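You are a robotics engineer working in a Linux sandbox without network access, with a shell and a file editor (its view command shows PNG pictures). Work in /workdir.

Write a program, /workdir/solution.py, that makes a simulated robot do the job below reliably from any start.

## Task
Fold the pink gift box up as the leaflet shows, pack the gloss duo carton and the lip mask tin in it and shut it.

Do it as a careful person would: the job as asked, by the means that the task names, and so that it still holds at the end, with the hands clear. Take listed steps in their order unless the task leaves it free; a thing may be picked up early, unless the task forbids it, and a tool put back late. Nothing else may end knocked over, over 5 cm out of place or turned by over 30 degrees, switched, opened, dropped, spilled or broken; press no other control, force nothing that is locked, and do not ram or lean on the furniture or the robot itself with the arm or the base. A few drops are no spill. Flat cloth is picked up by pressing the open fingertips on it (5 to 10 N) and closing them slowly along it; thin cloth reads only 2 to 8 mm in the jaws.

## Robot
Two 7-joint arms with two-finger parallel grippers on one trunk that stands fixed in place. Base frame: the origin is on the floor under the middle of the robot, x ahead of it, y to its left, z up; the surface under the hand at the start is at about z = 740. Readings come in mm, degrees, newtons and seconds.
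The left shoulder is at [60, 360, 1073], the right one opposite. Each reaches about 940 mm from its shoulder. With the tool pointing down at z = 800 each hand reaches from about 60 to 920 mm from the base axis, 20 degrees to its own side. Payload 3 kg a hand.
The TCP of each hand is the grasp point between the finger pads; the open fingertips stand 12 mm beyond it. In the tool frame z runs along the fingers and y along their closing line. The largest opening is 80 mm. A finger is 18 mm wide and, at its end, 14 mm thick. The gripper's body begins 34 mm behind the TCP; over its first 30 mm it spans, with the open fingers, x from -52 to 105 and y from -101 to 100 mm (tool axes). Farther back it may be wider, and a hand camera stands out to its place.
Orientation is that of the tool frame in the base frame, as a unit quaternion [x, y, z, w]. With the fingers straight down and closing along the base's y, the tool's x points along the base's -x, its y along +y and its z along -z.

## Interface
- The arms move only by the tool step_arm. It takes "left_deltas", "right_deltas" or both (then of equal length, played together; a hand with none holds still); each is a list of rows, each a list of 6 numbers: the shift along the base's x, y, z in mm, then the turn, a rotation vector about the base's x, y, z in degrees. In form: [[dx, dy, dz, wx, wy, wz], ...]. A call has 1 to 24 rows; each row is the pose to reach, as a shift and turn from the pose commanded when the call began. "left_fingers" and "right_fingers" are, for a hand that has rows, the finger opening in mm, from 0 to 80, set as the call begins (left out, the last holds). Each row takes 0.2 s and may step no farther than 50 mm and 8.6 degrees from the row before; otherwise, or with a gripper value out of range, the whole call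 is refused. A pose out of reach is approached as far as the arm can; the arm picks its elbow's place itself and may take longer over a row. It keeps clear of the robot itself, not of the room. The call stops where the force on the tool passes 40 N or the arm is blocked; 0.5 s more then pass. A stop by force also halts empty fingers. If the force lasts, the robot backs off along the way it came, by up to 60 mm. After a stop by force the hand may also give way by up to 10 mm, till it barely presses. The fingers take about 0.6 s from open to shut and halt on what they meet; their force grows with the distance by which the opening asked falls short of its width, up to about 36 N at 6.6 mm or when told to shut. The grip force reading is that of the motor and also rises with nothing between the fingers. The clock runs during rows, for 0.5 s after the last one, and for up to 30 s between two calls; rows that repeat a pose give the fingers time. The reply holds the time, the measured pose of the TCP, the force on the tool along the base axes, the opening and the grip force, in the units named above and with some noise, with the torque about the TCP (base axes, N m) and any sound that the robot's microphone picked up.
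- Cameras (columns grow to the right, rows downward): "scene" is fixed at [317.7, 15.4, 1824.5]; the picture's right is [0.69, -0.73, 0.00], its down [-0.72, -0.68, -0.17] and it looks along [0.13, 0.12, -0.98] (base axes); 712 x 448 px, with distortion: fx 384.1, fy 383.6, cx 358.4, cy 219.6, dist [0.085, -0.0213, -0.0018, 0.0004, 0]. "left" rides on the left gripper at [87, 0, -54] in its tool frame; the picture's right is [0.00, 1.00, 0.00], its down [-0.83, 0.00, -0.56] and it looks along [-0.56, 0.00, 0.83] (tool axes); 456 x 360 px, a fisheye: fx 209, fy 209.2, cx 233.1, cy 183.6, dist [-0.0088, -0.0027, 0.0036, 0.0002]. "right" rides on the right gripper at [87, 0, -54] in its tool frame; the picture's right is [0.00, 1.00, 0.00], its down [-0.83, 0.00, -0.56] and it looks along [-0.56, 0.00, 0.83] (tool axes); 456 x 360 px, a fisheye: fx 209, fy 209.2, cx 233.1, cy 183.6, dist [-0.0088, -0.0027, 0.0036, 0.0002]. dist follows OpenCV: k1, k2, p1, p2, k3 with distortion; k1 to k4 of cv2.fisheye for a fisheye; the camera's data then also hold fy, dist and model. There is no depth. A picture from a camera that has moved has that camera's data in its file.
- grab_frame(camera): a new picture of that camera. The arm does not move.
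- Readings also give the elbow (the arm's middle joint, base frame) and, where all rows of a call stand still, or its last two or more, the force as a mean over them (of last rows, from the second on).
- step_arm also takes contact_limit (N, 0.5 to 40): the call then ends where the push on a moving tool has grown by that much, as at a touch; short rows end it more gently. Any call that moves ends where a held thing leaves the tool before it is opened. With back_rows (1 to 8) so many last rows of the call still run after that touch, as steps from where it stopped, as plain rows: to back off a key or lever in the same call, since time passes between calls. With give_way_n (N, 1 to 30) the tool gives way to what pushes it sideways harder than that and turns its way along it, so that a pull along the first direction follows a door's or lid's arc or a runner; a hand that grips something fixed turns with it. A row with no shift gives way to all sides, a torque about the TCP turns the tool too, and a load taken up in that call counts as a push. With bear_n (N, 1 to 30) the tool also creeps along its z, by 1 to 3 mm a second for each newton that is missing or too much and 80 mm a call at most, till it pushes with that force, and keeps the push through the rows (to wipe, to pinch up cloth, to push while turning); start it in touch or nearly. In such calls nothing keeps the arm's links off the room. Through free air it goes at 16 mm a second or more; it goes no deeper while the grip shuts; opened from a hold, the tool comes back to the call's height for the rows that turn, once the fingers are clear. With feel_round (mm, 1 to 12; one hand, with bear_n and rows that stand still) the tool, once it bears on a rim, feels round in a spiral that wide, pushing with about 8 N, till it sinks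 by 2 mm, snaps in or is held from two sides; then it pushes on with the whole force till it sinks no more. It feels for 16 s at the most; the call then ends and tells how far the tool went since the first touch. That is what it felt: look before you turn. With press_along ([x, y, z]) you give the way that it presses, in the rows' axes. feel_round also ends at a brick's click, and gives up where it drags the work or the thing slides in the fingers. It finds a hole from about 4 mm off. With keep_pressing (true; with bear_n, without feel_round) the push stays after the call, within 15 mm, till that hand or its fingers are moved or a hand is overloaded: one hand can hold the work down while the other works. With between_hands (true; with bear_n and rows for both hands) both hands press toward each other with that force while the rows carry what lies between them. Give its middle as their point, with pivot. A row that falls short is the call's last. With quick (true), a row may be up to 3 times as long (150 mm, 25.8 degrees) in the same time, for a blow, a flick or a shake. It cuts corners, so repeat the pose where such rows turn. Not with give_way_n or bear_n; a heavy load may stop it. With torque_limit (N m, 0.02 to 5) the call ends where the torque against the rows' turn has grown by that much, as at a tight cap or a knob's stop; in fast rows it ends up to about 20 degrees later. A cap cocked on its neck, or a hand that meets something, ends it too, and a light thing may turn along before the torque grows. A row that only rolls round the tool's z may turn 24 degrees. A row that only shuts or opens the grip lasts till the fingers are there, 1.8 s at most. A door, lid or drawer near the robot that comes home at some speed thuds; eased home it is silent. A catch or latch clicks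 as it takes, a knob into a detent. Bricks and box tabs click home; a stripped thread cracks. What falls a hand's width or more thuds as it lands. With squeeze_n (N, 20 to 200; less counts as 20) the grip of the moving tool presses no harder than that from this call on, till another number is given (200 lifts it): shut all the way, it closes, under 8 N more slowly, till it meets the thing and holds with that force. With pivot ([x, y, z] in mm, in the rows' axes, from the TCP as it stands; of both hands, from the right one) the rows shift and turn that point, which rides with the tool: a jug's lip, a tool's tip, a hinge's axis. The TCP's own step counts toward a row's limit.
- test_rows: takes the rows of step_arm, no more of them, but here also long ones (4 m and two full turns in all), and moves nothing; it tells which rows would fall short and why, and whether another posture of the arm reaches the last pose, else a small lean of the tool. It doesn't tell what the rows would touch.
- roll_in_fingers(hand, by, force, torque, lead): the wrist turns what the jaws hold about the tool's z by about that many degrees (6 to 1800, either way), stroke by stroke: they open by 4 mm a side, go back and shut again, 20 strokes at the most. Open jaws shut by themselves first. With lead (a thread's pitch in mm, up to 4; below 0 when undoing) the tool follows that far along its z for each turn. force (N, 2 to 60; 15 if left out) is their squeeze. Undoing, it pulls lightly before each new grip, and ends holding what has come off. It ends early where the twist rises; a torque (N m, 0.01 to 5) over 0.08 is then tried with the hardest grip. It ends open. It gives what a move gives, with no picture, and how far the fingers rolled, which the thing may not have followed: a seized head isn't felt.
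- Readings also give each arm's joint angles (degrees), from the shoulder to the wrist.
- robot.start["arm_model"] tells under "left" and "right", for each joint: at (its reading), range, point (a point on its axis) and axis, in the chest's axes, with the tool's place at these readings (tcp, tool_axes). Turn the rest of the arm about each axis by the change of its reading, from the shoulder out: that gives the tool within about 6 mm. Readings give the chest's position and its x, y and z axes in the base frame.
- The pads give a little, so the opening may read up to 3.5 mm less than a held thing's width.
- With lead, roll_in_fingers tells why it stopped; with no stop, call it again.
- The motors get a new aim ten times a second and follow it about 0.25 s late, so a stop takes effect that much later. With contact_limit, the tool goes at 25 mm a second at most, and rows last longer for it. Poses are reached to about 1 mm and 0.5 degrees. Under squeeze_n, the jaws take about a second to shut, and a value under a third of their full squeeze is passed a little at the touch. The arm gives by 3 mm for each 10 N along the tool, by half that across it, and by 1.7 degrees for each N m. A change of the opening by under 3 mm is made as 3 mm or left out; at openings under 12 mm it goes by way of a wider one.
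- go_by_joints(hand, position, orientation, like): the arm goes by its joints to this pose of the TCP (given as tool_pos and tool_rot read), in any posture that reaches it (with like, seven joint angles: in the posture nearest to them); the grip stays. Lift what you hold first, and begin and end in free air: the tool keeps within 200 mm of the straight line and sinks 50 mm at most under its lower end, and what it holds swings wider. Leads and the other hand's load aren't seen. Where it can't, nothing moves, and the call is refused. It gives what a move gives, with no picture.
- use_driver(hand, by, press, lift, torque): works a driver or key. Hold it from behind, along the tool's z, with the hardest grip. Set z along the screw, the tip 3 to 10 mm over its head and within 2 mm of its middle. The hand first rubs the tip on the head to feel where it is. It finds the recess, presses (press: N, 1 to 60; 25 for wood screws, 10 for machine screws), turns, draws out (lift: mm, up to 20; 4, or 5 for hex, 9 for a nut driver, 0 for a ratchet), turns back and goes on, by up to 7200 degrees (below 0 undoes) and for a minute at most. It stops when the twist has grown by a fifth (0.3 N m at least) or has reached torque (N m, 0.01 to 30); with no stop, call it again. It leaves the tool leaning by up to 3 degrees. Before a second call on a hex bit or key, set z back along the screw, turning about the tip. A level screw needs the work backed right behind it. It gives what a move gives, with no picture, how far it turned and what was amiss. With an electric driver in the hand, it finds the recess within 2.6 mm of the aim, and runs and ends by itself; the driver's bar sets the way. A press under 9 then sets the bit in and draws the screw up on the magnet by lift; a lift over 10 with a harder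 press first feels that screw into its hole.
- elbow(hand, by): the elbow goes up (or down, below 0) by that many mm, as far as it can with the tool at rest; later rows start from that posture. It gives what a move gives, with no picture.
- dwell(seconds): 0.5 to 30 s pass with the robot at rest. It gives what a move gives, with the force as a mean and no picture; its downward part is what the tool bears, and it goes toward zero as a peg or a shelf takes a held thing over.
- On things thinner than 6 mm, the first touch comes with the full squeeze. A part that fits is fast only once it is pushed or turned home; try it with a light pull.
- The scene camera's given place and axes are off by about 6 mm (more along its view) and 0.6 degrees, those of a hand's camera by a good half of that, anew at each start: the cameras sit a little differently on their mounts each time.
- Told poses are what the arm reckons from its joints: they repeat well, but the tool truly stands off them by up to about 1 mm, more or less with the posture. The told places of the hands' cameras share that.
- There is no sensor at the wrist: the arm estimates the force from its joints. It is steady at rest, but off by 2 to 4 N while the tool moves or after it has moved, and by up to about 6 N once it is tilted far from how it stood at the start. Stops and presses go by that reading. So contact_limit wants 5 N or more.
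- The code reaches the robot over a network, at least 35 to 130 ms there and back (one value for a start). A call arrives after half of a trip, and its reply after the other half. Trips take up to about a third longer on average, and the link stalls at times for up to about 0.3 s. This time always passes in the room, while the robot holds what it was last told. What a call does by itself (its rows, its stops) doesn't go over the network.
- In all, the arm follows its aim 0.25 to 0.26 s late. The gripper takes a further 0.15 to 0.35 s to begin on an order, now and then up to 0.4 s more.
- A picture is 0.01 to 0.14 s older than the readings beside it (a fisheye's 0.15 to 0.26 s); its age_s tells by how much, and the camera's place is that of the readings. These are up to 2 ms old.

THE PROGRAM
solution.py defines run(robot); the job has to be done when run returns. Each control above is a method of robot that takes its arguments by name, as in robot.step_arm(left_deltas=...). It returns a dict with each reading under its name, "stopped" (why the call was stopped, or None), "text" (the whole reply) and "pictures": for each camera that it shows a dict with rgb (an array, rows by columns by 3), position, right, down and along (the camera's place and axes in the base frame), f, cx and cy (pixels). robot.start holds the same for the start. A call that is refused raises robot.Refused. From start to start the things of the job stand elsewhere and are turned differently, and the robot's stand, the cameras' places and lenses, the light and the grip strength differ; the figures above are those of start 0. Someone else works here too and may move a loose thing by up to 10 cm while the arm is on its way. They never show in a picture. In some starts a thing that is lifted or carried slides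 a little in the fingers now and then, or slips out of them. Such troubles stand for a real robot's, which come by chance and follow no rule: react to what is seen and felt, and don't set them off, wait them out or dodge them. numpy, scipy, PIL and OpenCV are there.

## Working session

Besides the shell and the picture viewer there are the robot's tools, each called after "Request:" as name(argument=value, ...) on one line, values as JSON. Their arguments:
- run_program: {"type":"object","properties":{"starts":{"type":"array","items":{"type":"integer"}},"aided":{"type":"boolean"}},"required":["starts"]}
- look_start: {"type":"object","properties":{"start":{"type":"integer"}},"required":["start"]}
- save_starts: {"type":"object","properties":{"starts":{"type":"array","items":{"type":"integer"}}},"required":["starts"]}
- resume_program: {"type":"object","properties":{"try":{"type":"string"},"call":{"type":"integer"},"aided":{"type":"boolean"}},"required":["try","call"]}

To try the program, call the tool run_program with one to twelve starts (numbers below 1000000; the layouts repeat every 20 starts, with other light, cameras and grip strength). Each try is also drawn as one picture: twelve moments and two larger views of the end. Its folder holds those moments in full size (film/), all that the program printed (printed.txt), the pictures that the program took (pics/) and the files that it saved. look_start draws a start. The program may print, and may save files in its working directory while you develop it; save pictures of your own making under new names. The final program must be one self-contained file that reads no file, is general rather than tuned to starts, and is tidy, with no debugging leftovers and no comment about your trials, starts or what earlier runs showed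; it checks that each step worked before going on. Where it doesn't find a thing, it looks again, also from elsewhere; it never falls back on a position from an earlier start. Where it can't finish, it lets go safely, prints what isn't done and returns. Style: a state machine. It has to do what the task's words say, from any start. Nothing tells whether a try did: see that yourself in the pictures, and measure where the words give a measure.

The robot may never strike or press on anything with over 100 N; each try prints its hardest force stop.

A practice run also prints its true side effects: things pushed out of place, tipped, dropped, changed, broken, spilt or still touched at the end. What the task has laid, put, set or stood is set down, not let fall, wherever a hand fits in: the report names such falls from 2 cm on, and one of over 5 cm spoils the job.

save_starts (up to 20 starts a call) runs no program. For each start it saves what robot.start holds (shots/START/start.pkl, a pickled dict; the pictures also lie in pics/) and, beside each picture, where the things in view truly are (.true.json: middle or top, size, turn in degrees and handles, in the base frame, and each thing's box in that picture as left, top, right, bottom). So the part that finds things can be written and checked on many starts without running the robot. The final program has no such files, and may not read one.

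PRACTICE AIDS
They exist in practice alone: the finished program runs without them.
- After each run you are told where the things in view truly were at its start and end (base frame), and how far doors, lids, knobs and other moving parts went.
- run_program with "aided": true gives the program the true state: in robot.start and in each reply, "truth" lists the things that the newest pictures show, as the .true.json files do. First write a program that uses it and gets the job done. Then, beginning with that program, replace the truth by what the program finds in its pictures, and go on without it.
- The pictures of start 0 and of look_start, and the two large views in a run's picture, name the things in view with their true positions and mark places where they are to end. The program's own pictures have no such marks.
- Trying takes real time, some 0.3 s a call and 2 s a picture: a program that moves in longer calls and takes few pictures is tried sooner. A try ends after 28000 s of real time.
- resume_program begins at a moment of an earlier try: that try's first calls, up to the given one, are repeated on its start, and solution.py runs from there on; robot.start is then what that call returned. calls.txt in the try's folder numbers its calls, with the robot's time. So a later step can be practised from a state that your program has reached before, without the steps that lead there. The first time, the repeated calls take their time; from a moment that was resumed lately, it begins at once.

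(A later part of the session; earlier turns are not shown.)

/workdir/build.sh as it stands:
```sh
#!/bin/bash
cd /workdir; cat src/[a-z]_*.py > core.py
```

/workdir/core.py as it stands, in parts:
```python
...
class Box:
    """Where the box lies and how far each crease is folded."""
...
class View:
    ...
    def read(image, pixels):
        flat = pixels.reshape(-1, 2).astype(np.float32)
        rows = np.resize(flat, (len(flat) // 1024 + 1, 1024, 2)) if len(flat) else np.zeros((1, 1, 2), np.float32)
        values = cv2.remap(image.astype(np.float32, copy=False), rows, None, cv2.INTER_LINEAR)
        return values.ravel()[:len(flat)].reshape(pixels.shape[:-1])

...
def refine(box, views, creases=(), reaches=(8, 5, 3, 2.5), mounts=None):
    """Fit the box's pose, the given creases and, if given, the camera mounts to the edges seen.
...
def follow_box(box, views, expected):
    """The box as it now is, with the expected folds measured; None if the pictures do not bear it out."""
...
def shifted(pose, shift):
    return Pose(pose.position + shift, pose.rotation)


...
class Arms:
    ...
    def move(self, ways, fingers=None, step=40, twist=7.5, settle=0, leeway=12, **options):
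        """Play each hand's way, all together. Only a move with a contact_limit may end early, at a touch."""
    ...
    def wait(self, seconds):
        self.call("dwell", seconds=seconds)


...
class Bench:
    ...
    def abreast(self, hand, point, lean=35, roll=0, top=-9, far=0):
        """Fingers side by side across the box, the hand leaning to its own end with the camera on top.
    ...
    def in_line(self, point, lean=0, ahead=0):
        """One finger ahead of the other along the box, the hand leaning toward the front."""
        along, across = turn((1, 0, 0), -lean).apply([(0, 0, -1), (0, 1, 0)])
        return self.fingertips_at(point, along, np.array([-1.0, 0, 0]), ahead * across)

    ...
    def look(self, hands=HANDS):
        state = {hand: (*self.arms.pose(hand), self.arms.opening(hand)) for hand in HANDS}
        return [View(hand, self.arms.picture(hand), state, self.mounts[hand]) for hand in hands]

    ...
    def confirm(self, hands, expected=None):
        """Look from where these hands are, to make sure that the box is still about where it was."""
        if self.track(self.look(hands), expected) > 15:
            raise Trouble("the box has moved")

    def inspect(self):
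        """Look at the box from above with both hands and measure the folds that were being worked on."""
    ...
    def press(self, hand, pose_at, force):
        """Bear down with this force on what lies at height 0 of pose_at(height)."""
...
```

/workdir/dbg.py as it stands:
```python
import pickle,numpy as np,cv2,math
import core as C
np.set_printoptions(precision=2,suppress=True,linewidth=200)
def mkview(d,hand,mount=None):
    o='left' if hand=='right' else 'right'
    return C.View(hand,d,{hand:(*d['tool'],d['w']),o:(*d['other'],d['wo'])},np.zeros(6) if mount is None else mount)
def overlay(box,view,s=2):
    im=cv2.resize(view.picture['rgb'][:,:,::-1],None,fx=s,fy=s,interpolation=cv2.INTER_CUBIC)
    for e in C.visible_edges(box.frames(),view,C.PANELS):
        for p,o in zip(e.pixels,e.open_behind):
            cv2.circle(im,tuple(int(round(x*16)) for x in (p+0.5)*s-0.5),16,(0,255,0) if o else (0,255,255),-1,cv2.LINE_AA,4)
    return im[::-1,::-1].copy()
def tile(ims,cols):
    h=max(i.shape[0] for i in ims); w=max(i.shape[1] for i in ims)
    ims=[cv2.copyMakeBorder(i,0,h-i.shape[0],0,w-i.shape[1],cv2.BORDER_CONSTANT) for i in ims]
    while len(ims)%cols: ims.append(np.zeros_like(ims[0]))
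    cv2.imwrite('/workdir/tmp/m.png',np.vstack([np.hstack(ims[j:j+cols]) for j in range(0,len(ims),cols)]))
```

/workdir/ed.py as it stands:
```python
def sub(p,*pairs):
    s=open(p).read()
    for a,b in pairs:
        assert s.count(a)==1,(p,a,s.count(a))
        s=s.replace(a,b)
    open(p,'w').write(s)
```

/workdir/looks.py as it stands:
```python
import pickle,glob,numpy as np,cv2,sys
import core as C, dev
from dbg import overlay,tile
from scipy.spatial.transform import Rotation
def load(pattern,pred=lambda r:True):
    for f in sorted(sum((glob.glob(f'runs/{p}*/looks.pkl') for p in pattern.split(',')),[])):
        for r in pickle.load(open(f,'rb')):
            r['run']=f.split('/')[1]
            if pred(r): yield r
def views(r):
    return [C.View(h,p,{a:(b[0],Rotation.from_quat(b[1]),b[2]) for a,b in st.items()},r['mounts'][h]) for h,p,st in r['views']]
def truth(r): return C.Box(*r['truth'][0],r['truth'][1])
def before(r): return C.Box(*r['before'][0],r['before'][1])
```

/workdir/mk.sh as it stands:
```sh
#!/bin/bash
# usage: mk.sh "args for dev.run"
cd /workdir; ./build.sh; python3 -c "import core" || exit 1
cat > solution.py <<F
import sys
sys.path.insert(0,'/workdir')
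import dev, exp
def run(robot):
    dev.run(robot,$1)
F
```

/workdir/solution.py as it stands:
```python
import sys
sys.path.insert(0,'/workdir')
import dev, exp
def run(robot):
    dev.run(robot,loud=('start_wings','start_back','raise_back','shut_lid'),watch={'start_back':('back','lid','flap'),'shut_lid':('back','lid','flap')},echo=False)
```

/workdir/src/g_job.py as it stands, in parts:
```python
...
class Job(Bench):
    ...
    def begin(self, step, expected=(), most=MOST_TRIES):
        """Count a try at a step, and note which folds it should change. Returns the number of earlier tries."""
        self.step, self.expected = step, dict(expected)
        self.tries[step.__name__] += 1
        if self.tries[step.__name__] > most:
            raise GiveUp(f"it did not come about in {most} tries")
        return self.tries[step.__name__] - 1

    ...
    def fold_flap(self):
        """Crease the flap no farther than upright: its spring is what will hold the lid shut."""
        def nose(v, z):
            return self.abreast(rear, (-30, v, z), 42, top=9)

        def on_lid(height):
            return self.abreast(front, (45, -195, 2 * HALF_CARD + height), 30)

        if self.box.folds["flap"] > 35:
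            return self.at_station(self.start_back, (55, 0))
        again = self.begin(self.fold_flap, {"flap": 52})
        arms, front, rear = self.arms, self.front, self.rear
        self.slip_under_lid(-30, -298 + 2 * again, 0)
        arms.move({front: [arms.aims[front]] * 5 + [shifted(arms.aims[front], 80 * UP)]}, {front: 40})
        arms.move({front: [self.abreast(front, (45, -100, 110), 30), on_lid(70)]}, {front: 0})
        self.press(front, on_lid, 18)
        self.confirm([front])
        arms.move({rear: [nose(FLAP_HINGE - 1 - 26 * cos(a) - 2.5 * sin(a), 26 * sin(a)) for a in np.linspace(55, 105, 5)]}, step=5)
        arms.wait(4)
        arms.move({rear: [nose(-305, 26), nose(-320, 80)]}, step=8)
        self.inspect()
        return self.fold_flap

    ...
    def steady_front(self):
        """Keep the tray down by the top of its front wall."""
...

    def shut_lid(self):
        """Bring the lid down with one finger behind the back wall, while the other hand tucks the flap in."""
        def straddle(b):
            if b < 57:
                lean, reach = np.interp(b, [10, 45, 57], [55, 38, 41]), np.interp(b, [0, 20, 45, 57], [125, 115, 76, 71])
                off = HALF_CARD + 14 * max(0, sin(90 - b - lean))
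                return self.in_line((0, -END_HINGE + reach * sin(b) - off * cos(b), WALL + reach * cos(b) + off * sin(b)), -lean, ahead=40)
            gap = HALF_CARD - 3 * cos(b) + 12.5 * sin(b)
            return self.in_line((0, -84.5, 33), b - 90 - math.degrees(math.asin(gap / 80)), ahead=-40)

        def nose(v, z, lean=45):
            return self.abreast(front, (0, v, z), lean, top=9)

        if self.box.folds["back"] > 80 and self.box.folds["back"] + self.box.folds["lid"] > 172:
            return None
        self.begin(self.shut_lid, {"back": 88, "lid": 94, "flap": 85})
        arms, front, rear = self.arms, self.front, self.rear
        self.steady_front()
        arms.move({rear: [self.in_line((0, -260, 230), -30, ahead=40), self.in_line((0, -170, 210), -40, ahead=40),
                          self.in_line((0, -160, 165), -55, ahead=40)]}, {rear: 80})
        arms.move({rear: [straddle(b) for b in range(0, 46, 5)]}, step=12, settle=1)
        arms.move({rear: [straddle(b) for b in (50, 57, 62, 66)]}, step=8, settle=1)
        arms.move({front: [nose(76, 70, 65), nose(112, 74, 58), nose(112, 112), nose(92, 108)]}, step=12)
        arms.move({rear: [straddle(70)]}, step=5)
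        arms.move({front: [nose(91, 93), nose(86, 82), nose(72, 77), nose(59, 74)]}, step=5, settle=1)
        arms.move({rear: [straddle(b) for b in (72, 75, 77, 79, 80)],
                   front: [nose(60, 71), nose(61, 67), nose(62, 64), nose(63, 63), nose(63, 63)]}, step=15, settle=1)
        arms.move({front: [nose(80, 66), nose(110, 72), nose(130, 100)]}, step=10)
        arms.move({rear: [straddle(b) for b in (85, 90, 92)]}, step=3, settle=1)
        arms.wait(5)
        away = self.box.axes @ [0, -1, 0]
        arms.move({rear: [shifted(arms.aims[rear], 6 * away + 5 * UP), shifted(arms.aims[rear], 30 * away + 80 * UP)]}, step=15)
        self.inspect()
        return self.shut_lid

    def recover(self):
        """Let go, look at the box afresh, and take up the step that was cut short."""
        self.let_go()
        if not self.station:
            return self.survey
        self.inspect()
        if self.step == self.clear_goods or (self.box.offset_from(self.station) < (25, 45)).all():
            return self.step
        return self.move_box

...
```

```bash
cd /workdir && cat > tmp/t3.py <<'E'
import sys; sys.path.insert(0,'/workdir')
from looks import *
from core import *
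ims=[]
for r in load('06,07',lambda r:r['state']=='fold_flap' and len(r['views'])==1 and 'truth' in r):
    if len(list(r['mounts'].values())[0])!=8: r['mounts']={h:np.r_[m,0,0] for h,m in r['mounts'].items()}
    vs=views(r); b=before(r); t=truth(r)
    if t.folds['flap']<8: continue
    out=[]
    for exp in ({}, {'flap':30}):
        f=follow_box(b,vs,exp)
        out.append(((f.pose-t.pose).round(1),f.folds['flap']))
    g=Box(*b.pose,{**b.folds,'flap':30}); s=refine(g,vs,['flap'],reaches=(12,8,5,3,2.5))
    out.append(((g.pose-t.pose).round(1),g.folds['flap'],s))
    print(r['run'],r['n'],(b.pose-t.pose).round(1),t.folds['flap'],t.folds['back'],t.folds['lid'],out)
    ims+= [overlay(t,vs[0]),overlay(f,vs[0])]
tile(ims[-2:],2)
E
python3 tmp/t3.py
```

```text
060_start15 304 [-2.2 -7.4  0.2] 24.8 -0.1 0.1 [(array([-1.5, -8.2,  0.5]), 0.1), (array([-0.1, -0.7,  0.1]), np.float64(30.797478841144677)), (array([-1.9, -5.9,  0.4]), np.float64(26.293716035601403), 0.38596491228070173)]
069_start3 514 [-0.4  1.5  0.8] 12.9 -0.0 0.0 [(array([-0.1,  1.4,  0.5]), np.float64(16.637194787174387)), (array([-0. ,  1.4,  0.5]), np.float64(30.0)), (array([-0.1,  1.4,  0.5]), np.float64(30.0), 0.9852941176470589)]
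069_start3 557 [-2.1 10.4 -0.5] 32.8 -0.1 0.1 [(array([-1. ,  1.7, -0.7]), np.float64(16.637194787174387)), (array([-0.6,  0.8, -0.5]), np.float64(28.754779257649336)), (array([-1.9, 10.4, -0.5]), np.float64(31.130195604926943), 0.6153846153846154)]
070_start14 282 [-2.2 -7.8 -0.2] 30.7 -0.1 0.1 [(array([-1.3, -8.6,  0.2]), 0.0), (array([-1.8, -4.9,  0.1]), np.float64(52.58447561557672)), (array([-2. , -5.1,  0.1]), np.float64(31.667372203254065), 0.4444444444444444)]
```

View /workdir/tmp/m.png

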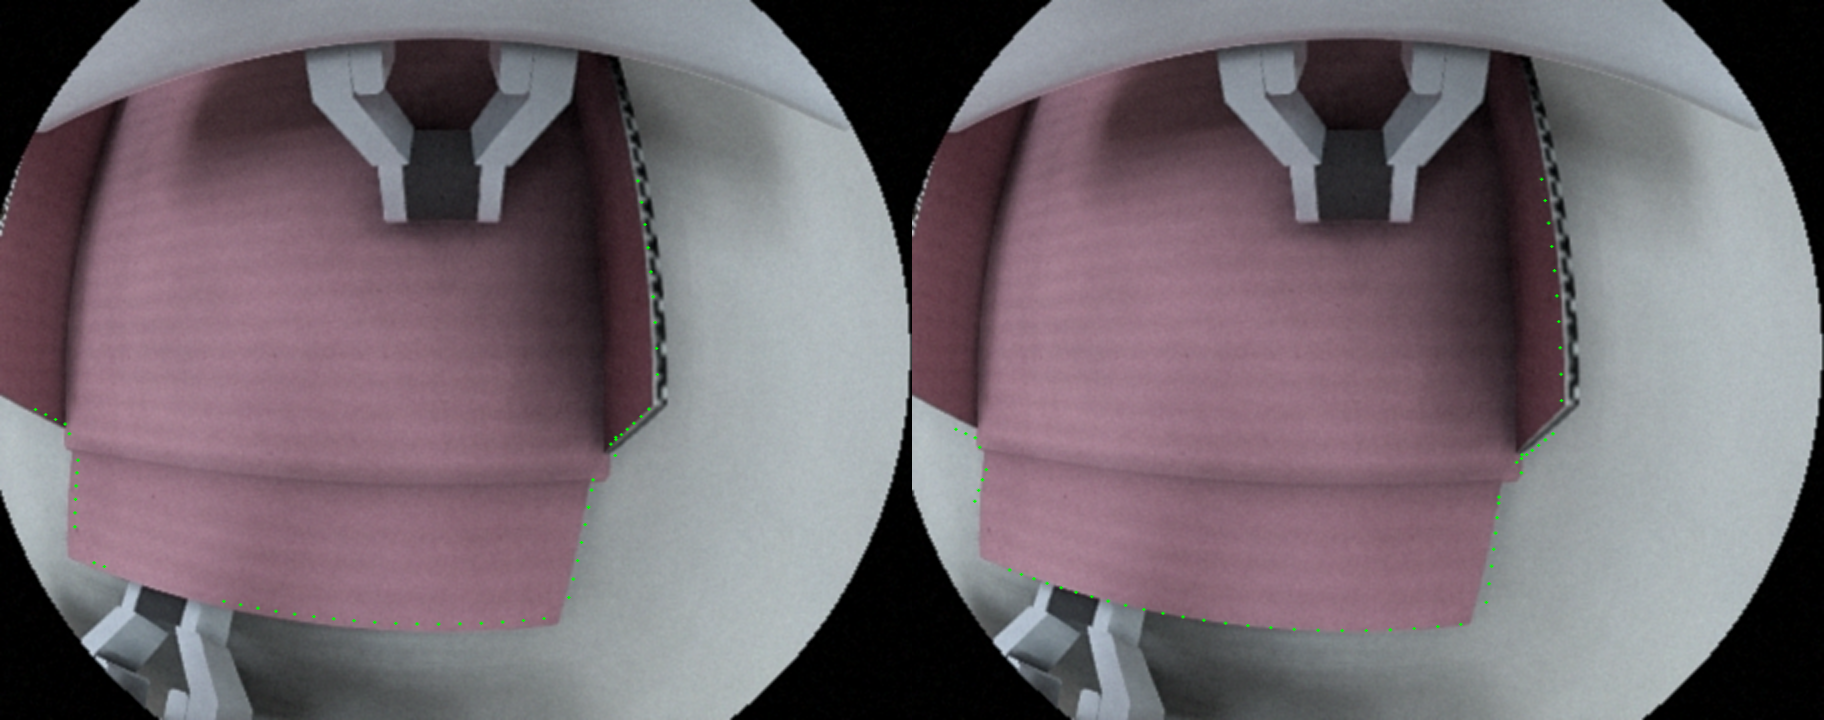

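```bash
cd /workdir && python3 - <<'E'
from ed import sub
sub('src/g_job.py',('''        self.press(front, on_lid, 18)
        self.confirm([front])
''','''        self.press(front, on_lid, 18)
        self.confirm(HANDS, {"flap": 30})
'''),('(85, 90, 92)','(85, 89, 91)'))
E
./mk.sh "resume=('070_start14',265),loud=('shut_lid',),watch={'shut_lid':('back','lid','flap')},echo=False"
```

```text
(no output)
```

Request:
resume_program(try="070_start14", call=265, aided=true)

```text
start 14: the program ran to its end; ended at 899 s after 297 calls; force stops 3, the hardest at 50 N; side effects: none; picture: runs/071_start14/film.png
truly, at the start (base frame, mm): pink gift box middle [618.0, 93.0, 741.0], turned -150.0 degrees; gloss duo carton middle [650.0, 458.0, 749.0], turned -35.0 degrees; pink gift box inside top [619.0, 91.0, 743.0], turned -150.0 degrees; lip mask tin middle [584.0, -234.0, 749.0], turned -124.0 degrees; pink gift box right lid wing middle [633.0, -138.0, 741.0], turned to 0.0 degrees (shut 90.0, open 0.0); pink gift box inner wall middle [540.0, 227.0, 741.0], turned to 0.0 degrees (shut 90.0, open 0.0); pink gift box right back ear middle [572.0, -54.0, 741.0], turned to 0.0 degrees (shut 90.0, open 0.0); pink gift box wall top middle [552.0, 205.0, 741.0], turned to -0.0 degrees (shut 90.0, open 0.0); pink gift box lid middle [721.0, -82.0, 741.0], turned to 0.0 degrees (shut 90.0, open 0.0); pink gift box front wall middle [566.0, 183.0, 741.0], turned to -0.0 degrees (shut 90.0, open 0.0); pink gift box lid flap middle [769.0, -164.0, 741.0], turned to 0.0 degrees (shut 90.0, open 0.0); pink gift box right front ear middle [466.0, 127.0, 741.0], turned to -0.0 degrees (shut 90.0, open 0.0); pink gift box back wall middle [671.0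, 3.0, 741.0], turned to -0.0 degrees (shut 90.0, open 0.0); pink gift box left front ear middle [663.0, 243.0, 741.0], turned to -0.0 degrees (shut 90.0, open 0.0); pink gift box right side middle [520.0, 35.0, 741.0], turned to 0.0 degrees (shut 90.0, open 0.0); pink gift box left lid wing middle [812.0, -32.0, 741.0], turned to 0.0 degrees (shut 90.0, open 0.0)
truly, at the end (base frame, mm): pink gift box middle [611.0, 176.0, 741.0], turned -180.0 degrees; gloss duo carton middle [639.0, 172.0, 752.0], turned -89.0 degrees; pink gift box inside top [611.0, 174.0, 743.0], turned -180.0 degrees; lip mask tin middle [570.0, 172.0, 752.0], turned -124.0 degrees; pink gift box wall top middle [611.0, 255.0, 787.0], turned to 88.3 degrees (shut 90.0, open 0.0); pink gift box front wall middle [611.0, 258.0, 764.0], turned to 89.4 degrees (shut 90.0, open 0.0); pink gift box left side middle [702.0, 177.0, 764.0], turned to 91.7 degrees (shut 90.0, open 0.0); pink gift box lid flap middle [612.0, 123.0, 935.0], turned to 39.0 degrees (shut 90.0, open 0.0); pink gift box right side middle [520.0, 175.0, 764.0], turned to 89.7 degrees (shut 90.0, open 0.0); pink gift box left lid wing middle [697.0, 105.0, 849.0], turned to 97.2 degrees (shut 90.0, open 0.0); pink gift box lid middle [612.0, 87.0, 851.0], turned to 52.8 degrees (shut 90.0, open 0.0); pink gift box right lid wing middle [525.0, 104.0, 849.0], turned to 89.2 degrees (shut 90.0, open 0.0); pink gift box left back ear middle [677.0, 98.0, 763.0], turned to 88.3 degrees (shut 90.0, open 0.0); pink gift box right back ear middle [546.0, 96.0, 764.0], turned to 86.8 degrees (shut 90.0, open 0.0); pink gift box back wall middle [612.0, 81.0, 759.0], turned to 52.6 degrees (shut 90.0, open 0.0); gift box leaflet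 middle [979.0, 188.0, 873.0], turned -86.0 degrees
truly, parts that move: pink gift box right lid wing turns from 90 (shut) to 0 (open) degrees: 0 at the start, 0 to 154.9 on the way, 89.2 at the end; pink gift box inner wall turns from 90 (shut) to 0 (open) degrees: 0 at the start, -2.8 to 108.1 on the way, 91.9 at the end; pink gift box right back ear turns from 90 (shut) to 0 (open) degrees: 0 at the start, -21.6 to 146.9 on the way, 86.8 at the end; pink gift box wall top turns from 90 (shut) to 0 (open) degrees: -0 at the start, -0 to 134.7 on the way, 88.3 at the end; pink gift box lid turns from 90 (shut) to 0 (open) degrees: 0 at the start, -0.5 to 87 on the way, 52.8 at the end; pink gift box front wall turns from 90 (shut) to 0 (open) degrees: -0 at the start, -0.1 to 90.5 on the way, 89.4 at the end; pink gift box lid flap turns from 90 (shut) to 0 (open) degrees: 0 at the start, 0 to 92.5 on the way, 39 at the end; pink gift box right front ear turns from 90 (shut) to 0 (open) degrees: -0 at the start, -21.3 to 149.6 on the way, 89.6 at the end
Trouble at 'pack': the arm stopped in row 9 (left hand): the held thing left the tool; the commanded pose is now the measured one
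Trouble at 'pack': the arm stopped in row 2 (left hand): the held thing left the tool; the commanded pose is now the measured one
Trouble at 'shut_lid': the arm stopped in row 15 (right hand): the force on the tool passed its limit at 46 N (the readings are from after the stop); the commanded pose is now the measured one
Trouble at 'shut_lid': the arm stopped in row 15 (right hand): the force on the tool passed its limit at 50 N (the readings are from after the stop); the commanded pose is now the measured one
Trouble at 'shut_lid': the arm stopped in row 15 (right hand): the force on the tool passed its limit at 47 N (the readings are from after the stop); the commanded pose is now the measured one
560 GiveUp('it did not come about in 4 tries') [('enter', 81), ('enter', 1319), ('shut_lid', 1288), ('begin', 960)]
```

```bash
cd /workdir && cat runs/071_start14/log.txt | cut -c1-200 | head -110
```

```text
[265] t=482 fold_flap (556,172,93)
  282 err[-1.6 -1.8 -0. ] moved 7 P=32/29
  288 err[ 0.3 -0.7 -0.5] moved 3 P=52/52
[288] t=523 move_box (557,180,93)
[298] t=540 start_back (613,168,90)
  313 err[ 0.1 -0.8 -0.4] moved 2 B=26/26 P=57/52
[313] t=578 raise_back (614,167,91)
  328 err[ 0.  -0.5 -0.3] moved 1 B=43/42 P=49/52
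[328] t=609 pack (614,167,91)
   # 337 ['stopped in row 9 (left hand): the held thing left the toolasured o']
!! 337 pack: the arm stopped in row 9 (left hand): the held thing left the tool; the commanded pose is now the measured one [1239, 908, 614]
     337 F (28,175,19) (2,-1,-2) w37 g0 L (32,-414,151) (0,3,0) w80 g0
[337] t=626 recover (614,167,91)
[344] t=638 pack (614,167,91)
   # 353 ['stopped in row 2 (left hand): the held thing left the toolasured o']
!! 353 pack: the arm stopped in row 2 (left hand): the held thing left the tool; the commanded pose is now the measured one [1239, 908, 614]
     353 F (29,192,20) (1,0,0) w11 g0 L (30,-415,152) (-2,3,-1) w80 g0
[353] t=654 recover (614,167,91)
[360] t=666 pack (614,167,91)
[403] t=738 bend_lid (614,166,91)
  416 err[ 0.1 -0.6 -0.3] moved 1 B=51/90 L=33/35
[416] t=765 shut_lid (614,166,91)
     417 F (0,102,135) (0,0,1) w60 g0 L (31,-413,152) (-1,1,0) w80 g0 B=49 L=35 P=52 (0,1) t0
     420 F (0,76,94) (0,0,-1) w60 g0 B=49 L=35 P=52 (0,1) t0
     424 F (0,76,59) (-1,0,-1) w60 g0 B=49 L=35 P=52 (0,-1) t0
     427 F (0,76,56) (-2,2,10) w60 g0 B=49 L=35 P=52 (0,-1) t0
     430 B=49 L=35 P=52 (0,-1) t0
     433 F (1,77,56) (-2,2,13) w60 g0 B=49 L=35 P=52 (0,-1) t0
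     436 L (0,-183,132) (-2,5,0) w80 g0 B=49 L=35 P=51 (0,-1) t0
     439 L (0,-61,77) (0,2,1) w80 g0 B=80 L=59 P=51 (0,-1) t0
     442 L (1,-51,54) (-1,1,0) w80 g0 B=90 L=67 P=51 (0,-1) t0
     445 F (0,99,101) (-1,1,0) w60 g0 B=90 L=67 P=51 (0,-1) t0
     448 L (0,-50,52) (0,2,3) w80 g0 B=90 L=70 P=51 (0,1) t0
     451 F (0,70,69) (1,8,2) w60 g0 L (2,-53,51) (-1,-5,0) w80 g0 B=86 L=80 P=85 (-1,-5) t0
     454 F (0,75,58) (0,10,2) w60 g0 L (2,-50,53) (-4,-10,11) w79 g0 B=90 L=75 P=92 (0,-5) t0
     457 F (-1,136,93) (-1,0,0) w60 g0 L (2,-48,53) (-2,-6,11) w80 g0 B=91 L=75 P=90 (1,-3) t0
     460 L (2,-45,45) (-4,-4,11) w80 g0 B=91 L=87 P=26 (1,-2) t0
     463 B=91 L=87 P=23 (1,-1) t0
     466 F (-1,136,94) (-1,-1,1) w60 g0 L (0,-75,120) (-1,0,-2) w80 g0 B=74 L=59 P=39 (1,-2) t0
     469 F (29,184,152) (0,0,-1) w80 g0 L (30,-414,151) (1,2,1) w80 g0 B=52 L=52 P=39 (1,-2) t0
  473 err[-0.2 -1.  -0.2] moved 3 B=61/52 L=41/52 P=49/39 4s
     474 F (-1,102,135) (0,-1,-1) w60 g0 B=52 L=52 P=39 (0,1) t0
     477 F (-1,76,94) (-1,0,0) w60 g0 B=52 L=52 P=39 (0,1) t0
     481 F (0,76,59) (-1,0,0) w60 g0 B=52 L=52 P=39 (0,0) t0
     484 F (1,76,56) (0,1,8) w60 g0 B=52 L=52 P=39 (0,0) t0
     487 F (2,76,56) (0,1,11) w60 g0 B=52 L=52 P=39 (0,0) t0
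     490 L (0,-182,134) (-1,2,1) w80 g0 B=52 L=52 P=39 (0,0) t0
   # 493 ['stopped in row 15 (right hand): the force on the tool passed its limit at 46 N (the readings are fro']
     493 F (2,79,56) (-1,2,2) w60 g0 L (4,-64,114) (-1,0,-2) w80 g0 B=62 L=63 P=39 (-1,1) t0
!! 495 shut_lid: the arm stopped in row 15 (right hand): the force on the tool passed its limit at 46 N (the readings are from  [1293, 614]
     495 B=63 L=63 P=39 (-1,1) t0
[497] t=835 recover (615,166,91)
  501 err[-1.1 -1.  -0.3] moved 4 B=61/53 L=42/53 P=49/39 3s
[501] t=841 shut_lid (613,167,91)
     502 F (0,101,134) (0,-1,0) w60 g0 L (34,-415,151) (0,3,-2) w80 g0 B=53 L=53 P=39 (1,1) t0
     505 F (-1,75,93) (-1,0,-1) w60 g0 B=53 L=53 P=39 (1,1) t0
     509 F (0,76,59) (0,0,-1) w60 g0 B=53 L=53 P=39 (0,0) t0
     512 F (1,76,56) (0,2,10) w60 g0 B=53 L=53 P=39 (0,0) t0
     515 F (2,76,56) (-1,2,13) w60 g0 L (34,-415,152) (-2,2,2) w80 g0 B=53 L=53 P=39 (0,0) t0
     518 L (0,-183,131) (0,3,-1) w80 g0 B=53 L=53 P=39 (0,-1) t0
   # 521 ['stopped in row 15 (right hand): the force on the tool passed its limit at 50 N (the readings are fro']
     521 F (2,77,56) (0,1,1) w60 g0 L (2,-61,113) (-3,1,1) w80 g0 B=62 L=62 P=39 (-1,5) t0
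!! 523 shut_lid: the arm stopped in row 15 (right hand): the force on the tool passed its limit at 50 N (the readings are from  [1293, 614]
     523 B=62 L=62 P=39 (-2,5) t0
[525] t=862 recover (614,168,91)
  529 err[-1.  -0.3 -0.2] moved 6 B=61/53 L=42/53 P=49/39 3s
[529] t=869 shut_lid (611,174,91)
     530 F (-1,102,133) (0,-2,1) w60 g0 L (32,-422,151) (0,3,-2) w80 g0 B=53 L=53 P=39 (1,0) t0
     533 F (0,75,93) (-1,0,-1) w60 g0 B=53 L=53 P=39 (1,0) t0
     537 F (0,76,59) (0,0,0) w60 g0 B=53 L=53 P=39 (0,-1) t0
     540 F (0,76,56) (0,2,11) w60 g0 B=53 L=53 P=39 (0,-1) t0
     543 B=53 L=53 P=39 (0,-1) t0
     546 B=53 L=53 P=39 (0,-1) t0
     549 F (2,76,56) (0,1,12) w60 g0 L (0,-184,132) (-1,3,0) w80 g0 B=53 L=53 P=39 (0,-1) t0
   # 552 ['stopped in row 15 (right hand): the force on the tool passed its limit at 47 N (the readings are fro']
     552 F (3,79,55) (-2,3,2) w60 g1 L (4,-65,112) (-1,0,1) w80 g0 B=62 L=63 P=39 (0,1) t0
!! 554 shut_lid: the arm stopped in row 15 (right hand): the force on the tool passed its limit at 47 N (the readings are from  [1293, 614]
     554 B=63 L=63 P=39 (0,1) t0
[556] t=888 recover (612,175,91)
  560 err[-1.  -0.4  0.6] moved 3 B=62/53 L=41/53 P=49/39 3s
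[560] t=895 shut_lid (610,176,91)
     560 F (30,183,151) (0,0,0) w80 g0 L (33,-414,151) (0,2,0) w80 g0 B=53 L=53 P=39 (1,0) t0
```

View /workdir/runs/071_start14/film.png

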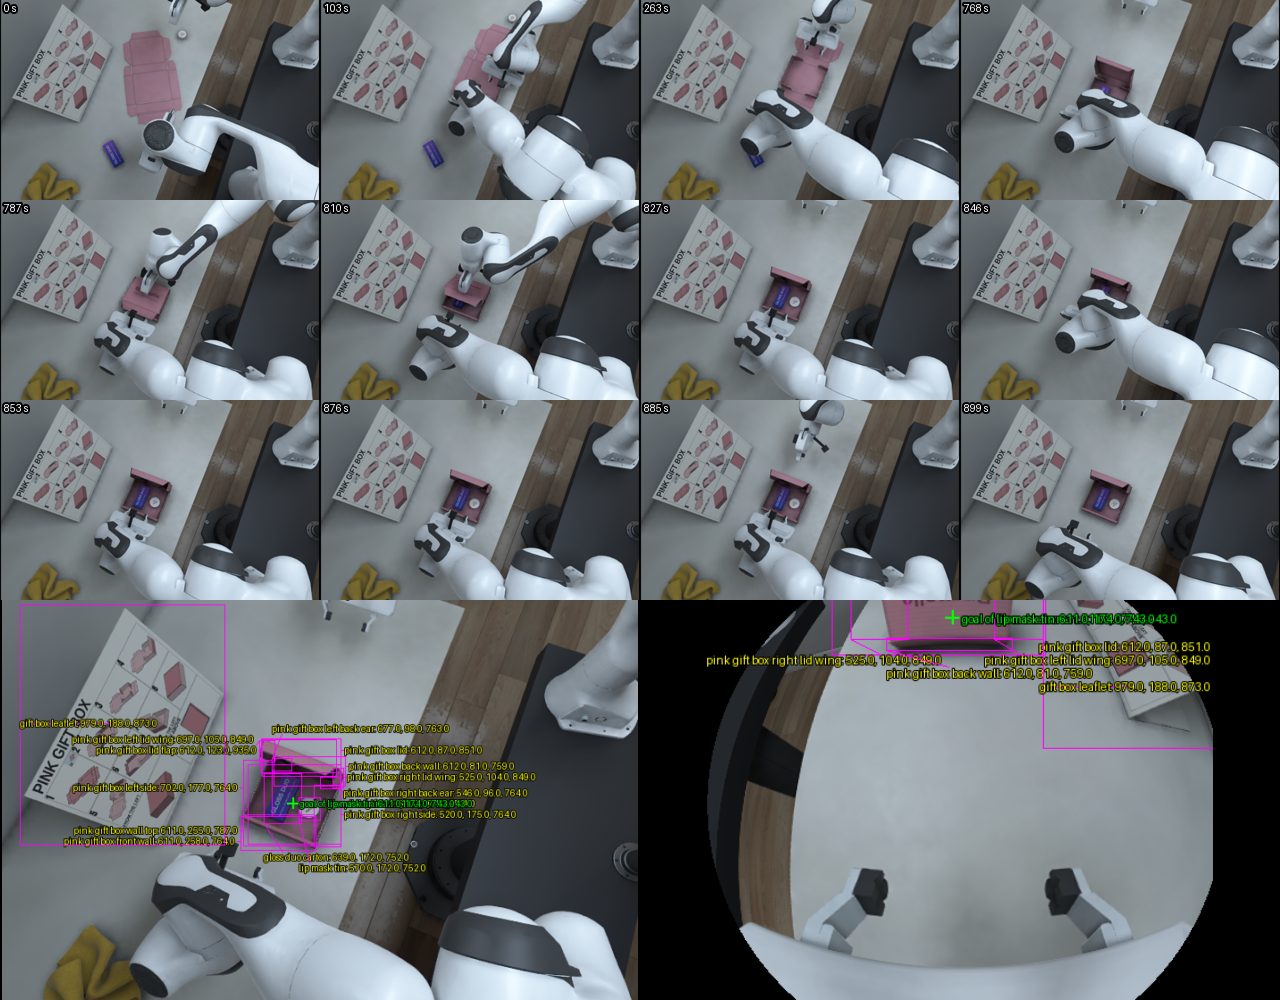

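```bash
cd /workdir && grep -A22 'shut_lid' runs/064_start15/log.txt | cut -c1-160 | tail -26; grep -l 'shut_lid' runs/*/log.txt runs/*/printed.txt | tr '\n' ' '
```

```text
[469] t=888 shut_lid (483,169,90)
   j471 l (-77,52,65,145,31,33,46) m29 elbow 218 tool 50
  489 err[0.1 0.2 0.2] moved 3 B=89/87 L=92/95 P=64/83 ben=100/90
runs/064_start15/log.txt runs/067_start3/log.txt runs/071_start14/log.txt runs/062_start15/printed.txt runs/063_start15/printed.txt runs/067_start3/printed.txt runs/071_start14/printed.txt 
```

```bash
cd /workdir && grep -A26 'shut_lid' runs/063_start15/printed.txt | cut -c1-160 | head -40; echo; grep -A22 'shut_lid' runs/062_start15/printed.txt | cut -c1-160 | head -30; tail -22 runs/064_start15/calls.txt | cut -c1-150
```

```text
[403] t=636 shut_lid [487.3 179.   90.1]
     404 L (1,-183,132) (1,1,1) w80 g0 B=50 L=36 P=54 (0,-1) t0
     406 L (1,-62,77) (1,1,1) w80 g0 B=80 L=59 P=54 (0,-1) t0
     408 L (1,-51,55) (1,-1,2) w80 g0 B=91 L=67 P=54 (0,-1) t0
     410 F (0,98,102) (-2,3,0) w60 g0 B=90 L=67 P=54 (0,0) t0
     412 L (1,-49,53) (1,0,2) w80 g0 B=91 L=70 P=54 (0,1) t0
     414 F (0,66,68) (0,6,-4) w60 g0 L (1,-52,53) (-1,-6,2) w80 g0 B=85 L=76 P=112 (0,-1) t0
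     416 F (0,71,56) (0,7,-3) w60 g0 L (2,-49,48) (-2,-9,6) w80 g0 B=86 L=83 P=113 (1,-1) t0
     418 F (0,137,93) (-1,2,-2) w60 g0 L (0,-47,46) (-1,0,1) w80 g0 B=86 L=85 P=91 (-1,1) t0
     420 L (0,-44,40) (-2,-1,5) w80 g0 B=89 L=93 P=87 (-1,2) t0
     422 B=89 L=93 P=87 (-1,2) t0
     424 L (0,-75,118) (0,-1,1) w80 g0 B=88 L=94 P=85 (-1,2) t0
     426 F (29,184,152) (-1,1,-1) w80 g0 L (30,-205,152) (0,2,1) w80 g0 B=88 L=94 P=85 (-1,2) t0
  430 q=0.88 err[0.4 1.7 0.3] [486. 181.  90.] B=88 L=94 P=85 bef=89

[403] t=635 shut_lid [487.3 179.   90.1]
     404 F (1,77,56) (-1,5,16) w60 g1 L (0,-182,133) (1,1,2) w80 g0 B=50 L=36 P=54 (0,-1) t0
     406 L (0,-61,77) (1,2,1) w80 g0 B=80 L=59 P=54 (0,-1) t0
     408 L (1,-51,55) (1,-1,2) w80 g0 B=90 L=67 P=54 (0,-1) t0
     410 F (-1,113,100) (2,2,-2) w60 g0 B=90 L=67 P=54 (0,-1) t0
     412 L (0,-49,53) (1,0,3) w80 g0 B=90 L=70 P=54 (0,0) t0
     414 F (0,72,69) (0,7,-1) w60 g0 L (1,-51,52) (1,-4,1) w80 g0 B=86 L=81 P=78 (0,-1) t0
     416 F (0,75,63) (-1,7,16) w60 g0 L (1,-50,50) (-3,-9,6) w80 g0 B=86 L=82 P=71 (0,-2) t0
     418 F (0,135,93) (0,3,-2) w60 g0 L (0,-47,47) (0,0,1) w80 g0 B=90 L=80 P=55 (0,-1) t0
     420 L (2,-45,45) (-3,-3,13) w79 g0 B=91 L=87 P=26 (1,1) t0
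     422 B=91 L=87 P=22 (1,1) t0
     424 L (0,-75,119) (0,0,0) w80 g0 B=74 L=60 P=38 (0,-3) t0
     426 F (30,184,152) (-2,1,-2) w80 g0 L (31,-205,152) (1,2,1) w80 g0 B=52 L=53 P=38 (0,-3) t0
  430 q=0.99 err[0.1 1.6 0.3] [487. 176.  90.] B=52 L=53 P=38
468 887.9 s grab_frame
469 888.0 s grab_frame
470 890.5 s step_arm
471 892.6 s step_arm
472 892.7 s grab_frame
473 893.6 s step_arm
474 895.0 s step_arm
475 896.0 s step_arm
476 900.4 s step_arm
477 904.2 s step_arm
478 906.3 s step_arm
479 909.1 s step_arm
480 909.9 s step_arm
481 913.4 s step_arm
482 915.2 s step_arm
483 917.8 s step_arm
484 919.6 s step_arm
485 925.2 s dwell
486 927.2 s step_arm
487 932.1 s step_arm
488 932.2 s grab_frame
489 932.4 s grab_frame
```

```bash
cd /workdir && python3 - <<'E'
import re
s=open('src/g_job.py').read()
a=s.index('    def shut_lid(self):'); b=s.index('    def recover(self):')
s=s[:a]+'''    def shut_lid(self):
        """Bring the lid down with one finger behind the back wall, while the other hand tucks the flap in."""
        def knuckle(v, z):
            return self.in_line((0, v, z), -18, ahead=54)

        if self.box.folds["back"] > 80 and self.box.folds["back"] + self.box.folds["lid"] > 172:
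            return None
        self.begin(self.shut_lid, {"back": 88, "lid": 94, "flap": 85})
        arms, rear = self.arms, self.rear
        self.steady_front()
        arms.move({rear: [knuckle(-230, 210), knuckle(-175, 48)]}, {rear: 80})
        arms.move({rear: [knuckle(-115, 46), knuckle(-87, 49)]}, step=8, settle=1)
        arms.move({rear: [self.straddle(b) for b in (57, 62, 66)]}, step=8, settle=1)
        self.tuck_flap(0)
        arms.move({rear: [self.straddle(b) for b in (85, 89, 91)]}, step=3, settle=1)
        arms.wait(5)
        away = self.box.axes @ [0, -1, 0]
        arms.move({rear: [shifted(arms.aims[rear], 6 * away + 5 * UP), shifted(arms.aims[rear], 30 * away + 80 * UP)]}, step=15)
        self.inspect()
        return self.shut_lid

    def straddle(self, b):
        """The rear fingers astride the lid's crease, one behind the back wall, one on the lid at b from upright."""
        gap = HALF_CARD - 1.5 * cos(b) + 12.5 * sin(b)
        return self.in_line((0, -83, 33), b - 90 - math.degrees(math.asin(gap / 80)), ahead=-40)

    def tuck_flap(self, deeper):
        """Push the flap's edge in with the flat ends of the fingers and lower it past the front wall."""
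        def ends(v, z):
            return self.abreast(front, (0, v, z), 82, top=0)

        arms, front, rear = self.arms, self.front, self.rear
        arms.move({front: [shifted(arms.aims[front], 8 * UP), ends(112, 66), ends(108, 84)]}, step=12, twist=5)
        arms.move({rear: [self.straddle(70)]}, step=5)
        arms.move({front: [ends(94, 82), ends(85, 73)]}, step=4, settle=1)
        arms.move({front: [ends(75, 66), ends(65 - deeper, 63)]}, step=4, settle=1)
        arms.move({rear: [self.straddle(b) for b in (72, 74, 76)],
                   front: [ends(65 - deeper, z) for z in (61, 59, 58)]}, step=15, settle=1)
        arms.move({rear: [self.straddle(b) for b in (78, 79, 80)],
                   front: [ends(v - deeper, 58) for v in (66, 67, 68)]}, step=15, settle=1)
        arms.move({front: [ends(80, 60), ends(110, 66), self.abreast(front, (0, 125, 90), 55)]}, step=10)
        self.look([front])

'''+s[b:]
open('src/g_job.py','w').write(s)
E
./mk.sh "resume=('071_start14',416),loud=('shut_lid',),watch={'shut_lid':('back','lid','flap')},echo=True"
```

```text
(no output)
```

Request:
resume_program(try="071_start14", call=416, aided=true)

```text
start 14: the program ran to its end; ended at 1131 s after 146 calls; force stops 2, the hardest at 50 N; side effects: lip mask tin was let fall 4 cm into its place; picture: runs/072_start14/film.png
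truly, at the start (base frame, mm): pink gift box middle [618.0, 93.0, 741.0], turned -150.0 degrees; gloss duo carton middle [650.0, 458.0, 749.0], turned -35.0 degrees; pink gift box inside top [619.0, 91.0, 743.0], turned -150.0 degrees; lip mask tin middle [584.0, -234.0, 749.0], turned -124.0 degrees; pink gift box right lid wing middle [633.0, -138.0, 741.0], turned to 0.0 degrees (shut 90.0, open 0.0); pink gift box inner wall middle [540.0, 227.0, 741.0], turned to 0.0 degrees (shut 90.0, open 0.0); pink gift box right back ear middle [572.0, -54.0, 741.0], turned to 0.0 degrees (shut 90.0, open 0.0); pink gift box wall top middle [552.0, 205.0, 741.0], turned to -0.0 degrees (shut 90.0, open 0.0); pink gift box lid middle [721.0, -82.0, 741.0], turned to 0.0 degrees (shut 90.0, open 0.0); pink gift box front wall middle [566.0, 183.0, 741.0], turned to -0.0 degrees (shut 90.0, open 0.0); pink gift box lid flap middle [769.0, -164.0, 741.0], turned to 0.0 degrees (shut 90.0, open 0.0); pink gift box right front ear middle [466.0, 127.0, 741.0], turned to -0.0 degrees (shut 90.0, open 0.0); pink gift box back wall middle [671.0, 3.0, 741.0], turned to -0.0 degrees (shut 90.0, open 0.0); pink gift box left front ear middle [663.0, 243.0, 741.0], turned to -0.0 degrees (shut 90.0, open 0.0); pink gift box right side middle [520.0, 35.0, 741.0], turned to 0.0 degrees (shut 90.0, open 0.0); pink gift box left lid wing middle [812.0, -32.0, 741.0], turned to 0.0 degrees (shut 90.0, open 0.0)
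truly, at the end (base frame, mm): pink gift box middle [613.0, 258.0, 741.0], turned -178.0 degrees; gloss duo carton middle [629.0, 400.0, 749.0], turned -88.0 degrees; pink gift box inside top [613.0, 256.0, 743.0], turned -178.0 degrees; lip mask tin middle [587.0, 296.0, 752.0], turned -123.0 degrees; pink gift box wall top middle [610.0, 336.0, 786.0], turned to 94.1 degrees (shut 90.0, open 0.0); pink gift box front wall middle [610.0, 340.0, 764.0], turned to 89.4 degrees (shut 90.0, open 0.0); pink gift box left front ear middle [673.0, 338.0, 764.0], turned to 89.6 degrees (shut 90.0, open 0.0); pink gift box inner wall middle [611.0, 333.0, 764.0], turned to 85.0 degrees (shut 90.0, open 0.0); pink gift box right front ear middle [547.0, 335.0, 764.0], turned to 89.6 degrees (shut 90.0, open 0.0); pink gift box left side middle [704.0, 260.0, 764.0], turned to 89.8 degrees (shut 90.0, open 0.0); pink gift box right side middle [521.0, 256.0, 764.0], turned to 89.8 degrees (shut 90.0, open 0.0); pink gift box left back ear middle [681.0, 179.0, 764.0], turned to 84.9 degrees (shut 90.0, open 0.0); pink gift box right back ear middle [548.0, 176.0, 764.0], turned to 84.6 degrees (shut 90.0, open 0.0); pink gift box lid flap middle [620.0, -10.0, 840.0], turned to 32.2 degrees (shut 90.0, open 0.0); pink gift box back wall middle [615.0, 154.0, 746.0], turned to 11.7 degrees (shut 90.0, open 0.0); pink gift box left lid wing middle [702.0, 73.0, 804.0], turned to 97.1 degrees (shut 90.0, open 0.0)
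truly, parts that move: pink gift box right lid wing turns from 90 (shut) to 0 (open) degrees: 0 at the start, 0 to 89.3 on the way, 89.2 at the end; pink gift box inner wall turns from 90 (shut) to 0 (open) degrees: 0 at the start, 0 to 98.1 on the way, 85 at the end; pink gift box right back ear turns from 90 (shut) to 0 (open) degrees: 0 at the start, 0 to 87.2 on the way, 84.6 at the end; pink gift box wall top turns from 90 (shut) to 0 (open) degrees: -0 at the start, -0 to 94.8 on the way, 94.1 at the end; pink gift box lid turns from 90 (shut) to 0 (open) degrees: 0 at the start, -2.3 to 40.2 on the way, 17.2 at the end; pink gift box front wall turns from 90 (shut) to 0 (open) degrees: -0 at the start, -0 to 90.6 on the way, 89.4 at the end; pink gift box lid flap turns from 90 (shut) to 0 (open) degrees: 0 at the start, -25.3 to 92.1 on the way, 32.2 at the end; pink gift box right front ear turns from 90 (shut) to 0 (open) degrees: -0 at the start, -0 to 90.9 on the way, 89.6 at the end
5,152) (0,3,2) w80 g0
Trouble at 'shut_lid': the box is not to be made out
!! 510 recover: the box is not to be made out [1321, 711, 68, 695]
     510 L (30,-415,151) (-2,2,0) w80 g0
Trouble at 'shut_lid': the box is not to be made out
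!! 514 recover: the box is not to be made out [1321, 711, 68, 695]
     514
Trouble at 'shut_lid': the box is not to be made out
!! 518 recover: the box is not to be made out [1321, 711, 68, 695]
     518 F (30,185,151) (0,-1,0) w80 g0
Trouble at 'shut_lid': the box is not to be made out
!! 522 recover: the box is not to be made out [1321, 711, 68, 695]
     522
Trouble at 'shut_lid': the box is not to be made out
!! 526 recover: the box is not to be made out [1321, 711, 68, 695]
     526 F (30,184,152) (-2,-1,-1) w80 g0 L (29,-414,153) (-1,3,-2) w80 g0
Trouble at 'shut_lid': the box is not to be made out
!! 530 recover: the box is not to be made out [1321, 711, 68, 695]
     530 F (30,185,151) (-1,0,-1) w80 g0 L (30,-415,152) (0,2,0) w80 g0
Trouble at 'shut_lid': the box is not to be made out
!! 534 recover: the box is not to be made out [1321, 711, 68, 695]
     534 F (30,184,152) (0,0,0) w80 g0 L (30,-414,152) (-1,1,0) w80 g0
Trouble at 'shut_lid': the box is not to be made out
!! 538 recover: the box is not to be made out [1321, 711, 68, 695]
     538 F (30,185,152) (0,-1,0) w80 g0
Trouble at 'shut_lid': the box is not to be made out
!! 542 recover: the box is not to be made out [1321, 711, 68, 695]
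     542 F (29,184,151) (-1,1,-1) w80 g0
Trouble at 'shut_lid': the box is not to be made out
!! 546 recover: the box is not to be made out [1321, 711, 68, 695]
     546 F (30,185,152) (0,1,-1) w80 g0
Trouble at 'shut_lid': the box is not to be made out
!! 550 recover: the box is not to be made out [1321, 711, 68, 695]
     550 F (29,185,152) (0,1,-2) w80 g0
Trouble at 'shut_lid': the box is not to be made out
!! 554 recover: the box is not to be made out [1321, 711, 68, 695]
     554 F (30,184,151) (0,0,-2) w80 g0
Trouble at 'shut_lid': the box is not to be made out
!! 558 recover: the box is not to be made out [1321, 711, 68, 695]
     558 F (30,185,151) (-1,0,-2) w80 g0 L (29,-415,151) (1,2,1) w80 g0
Trouble at 'shut_lid': the box is not to be made out
!! 562 recover: the box is not to be made out [1321, 711, 68, 695]
     562 F (30,184,153) (-1,-1,-1) w80 g0 L (31,-415,152) (0,3,0) w80 g0
Trouble at 'shut_lid': the box is not to be made out
562 GiveUp('the box is not to be made out') [('run', 93), ('run', 1338)]
     562
```

```bash
cd /workdir && wc -l runs/071_start14/calls.txt runs/072_start14/calls.txt; head -3 runs/071_start14/calls.txt; sed -n '263,268p;414,419p' runs/071_start14/calls.txt;  sed -n '263,268p;414,419p' runs/072_start14/calls.txt; head -20 runs/072_start14/printed.txt | cut -c1-170
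```

```text
  562 runs/071_start14/calls.txt
  562 runs/072_start14/calls.txt
 1124 total
1 2.0 s step_arm
2 2.1 s grab_frame
3 2.2 s grab_frame
263 481.3 s step_arm
264 481.4 s grab_frame
265 481.5 s grab_frame
266 485.1 s step_arm
267 485.2 s grab_frame
268 486.9 s step_arm
414 765.4 s step_arm
415 765.5 s grab_frame
416 765.5 s grab_frame
417 767.7 s step_arm
418 767.8 s grab_frame
419 767.9 s grab_frame
263 481.3 s step_arm
264 481.4 s grab_frame
265 481.5 s grab_frame
266 485.1 s step_arm
267 485.2 s grab_frame
268 486.9 s step_arm
414 764.7 s step_arm
415 764.8 s grab_frame
416 764.9 s grab_frame
417 766.1 s step_arm
418 766.2 s grab_frame
419 766.3 s grab_frame
[416] t=765 shut_lid (614,166,91)
     417 F (-4,68,127) (0,2,-1) w60 g0 L (40,-421,215) (0,2,0) w80 g0 B=43 L=18 P=-2 (4,-61) t0
     420 F (-5,42,87) (-1,0,-1) w60 g0 B=43 L=18 P=-2 (4,-61) t0
!! 423 shut_lid: the box is not to be made out [1282, 1251, 718, 701, 68, 695]
     423 B=43 L=18 P=-2 (4,-61) t0
Trouble at 'shut_lid': the box is not to be made out
[425] t=768 recover (614,166,91)
  429 err[-0.2 -0.9 -0.6] moved 62 T=83/94 I=96/85 B=44/43 L=17/18 P=-7/-2 6s
[429] t=775 move_box (619,105,96)
[439] t=799 shut_lid (611,169,90)
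     440 F (0,103,135) (1,2,-1) w60 g0 L (29,-414,151) (1,3,0) w80 g0 B=42 L=17 P=-2 (1,1) t0
     443 F (0,77,94) (0,0,0) w60 g0 B=42 L=17 P=-2 (1,1) t0
     447 F (0,77,58) (0,2,0) w60 g0 B=42 L=17 P=-2 (0,0) t0
     450 F (0,76,55) (0,0,7) w60 g0 B=42 L=17 P=-2 (0,0) t0
     453 F (1,76,55) (-2,-1,10) w60 g0 B=42 L=17 P=-2 (0,0) t0
     456 B=42 L=17 P=-2 (0,0) t0
     459 F (2,88,51) (-2,17,5) w60 g0 L (4,-236,36) (-3,-23,14) w77 g0 B=2 L=26 P=77 (1,73) t2
   # 462 ['stopped in row 4 (right hand): the force on the tool passed its limit at 46 N (the readings are from']
     462 F (3,99,50) (1,5,-1) w60 g0 L (9,-225,41) (1,-2,3) w79 g0 B=2 L=26 P=70 (2,80) t2
!! 464 shut_lid: the arm stopped in row 4 (right hand): the force on the tool passed its limit at 46 N (the readings are from a [1284, 614]
```

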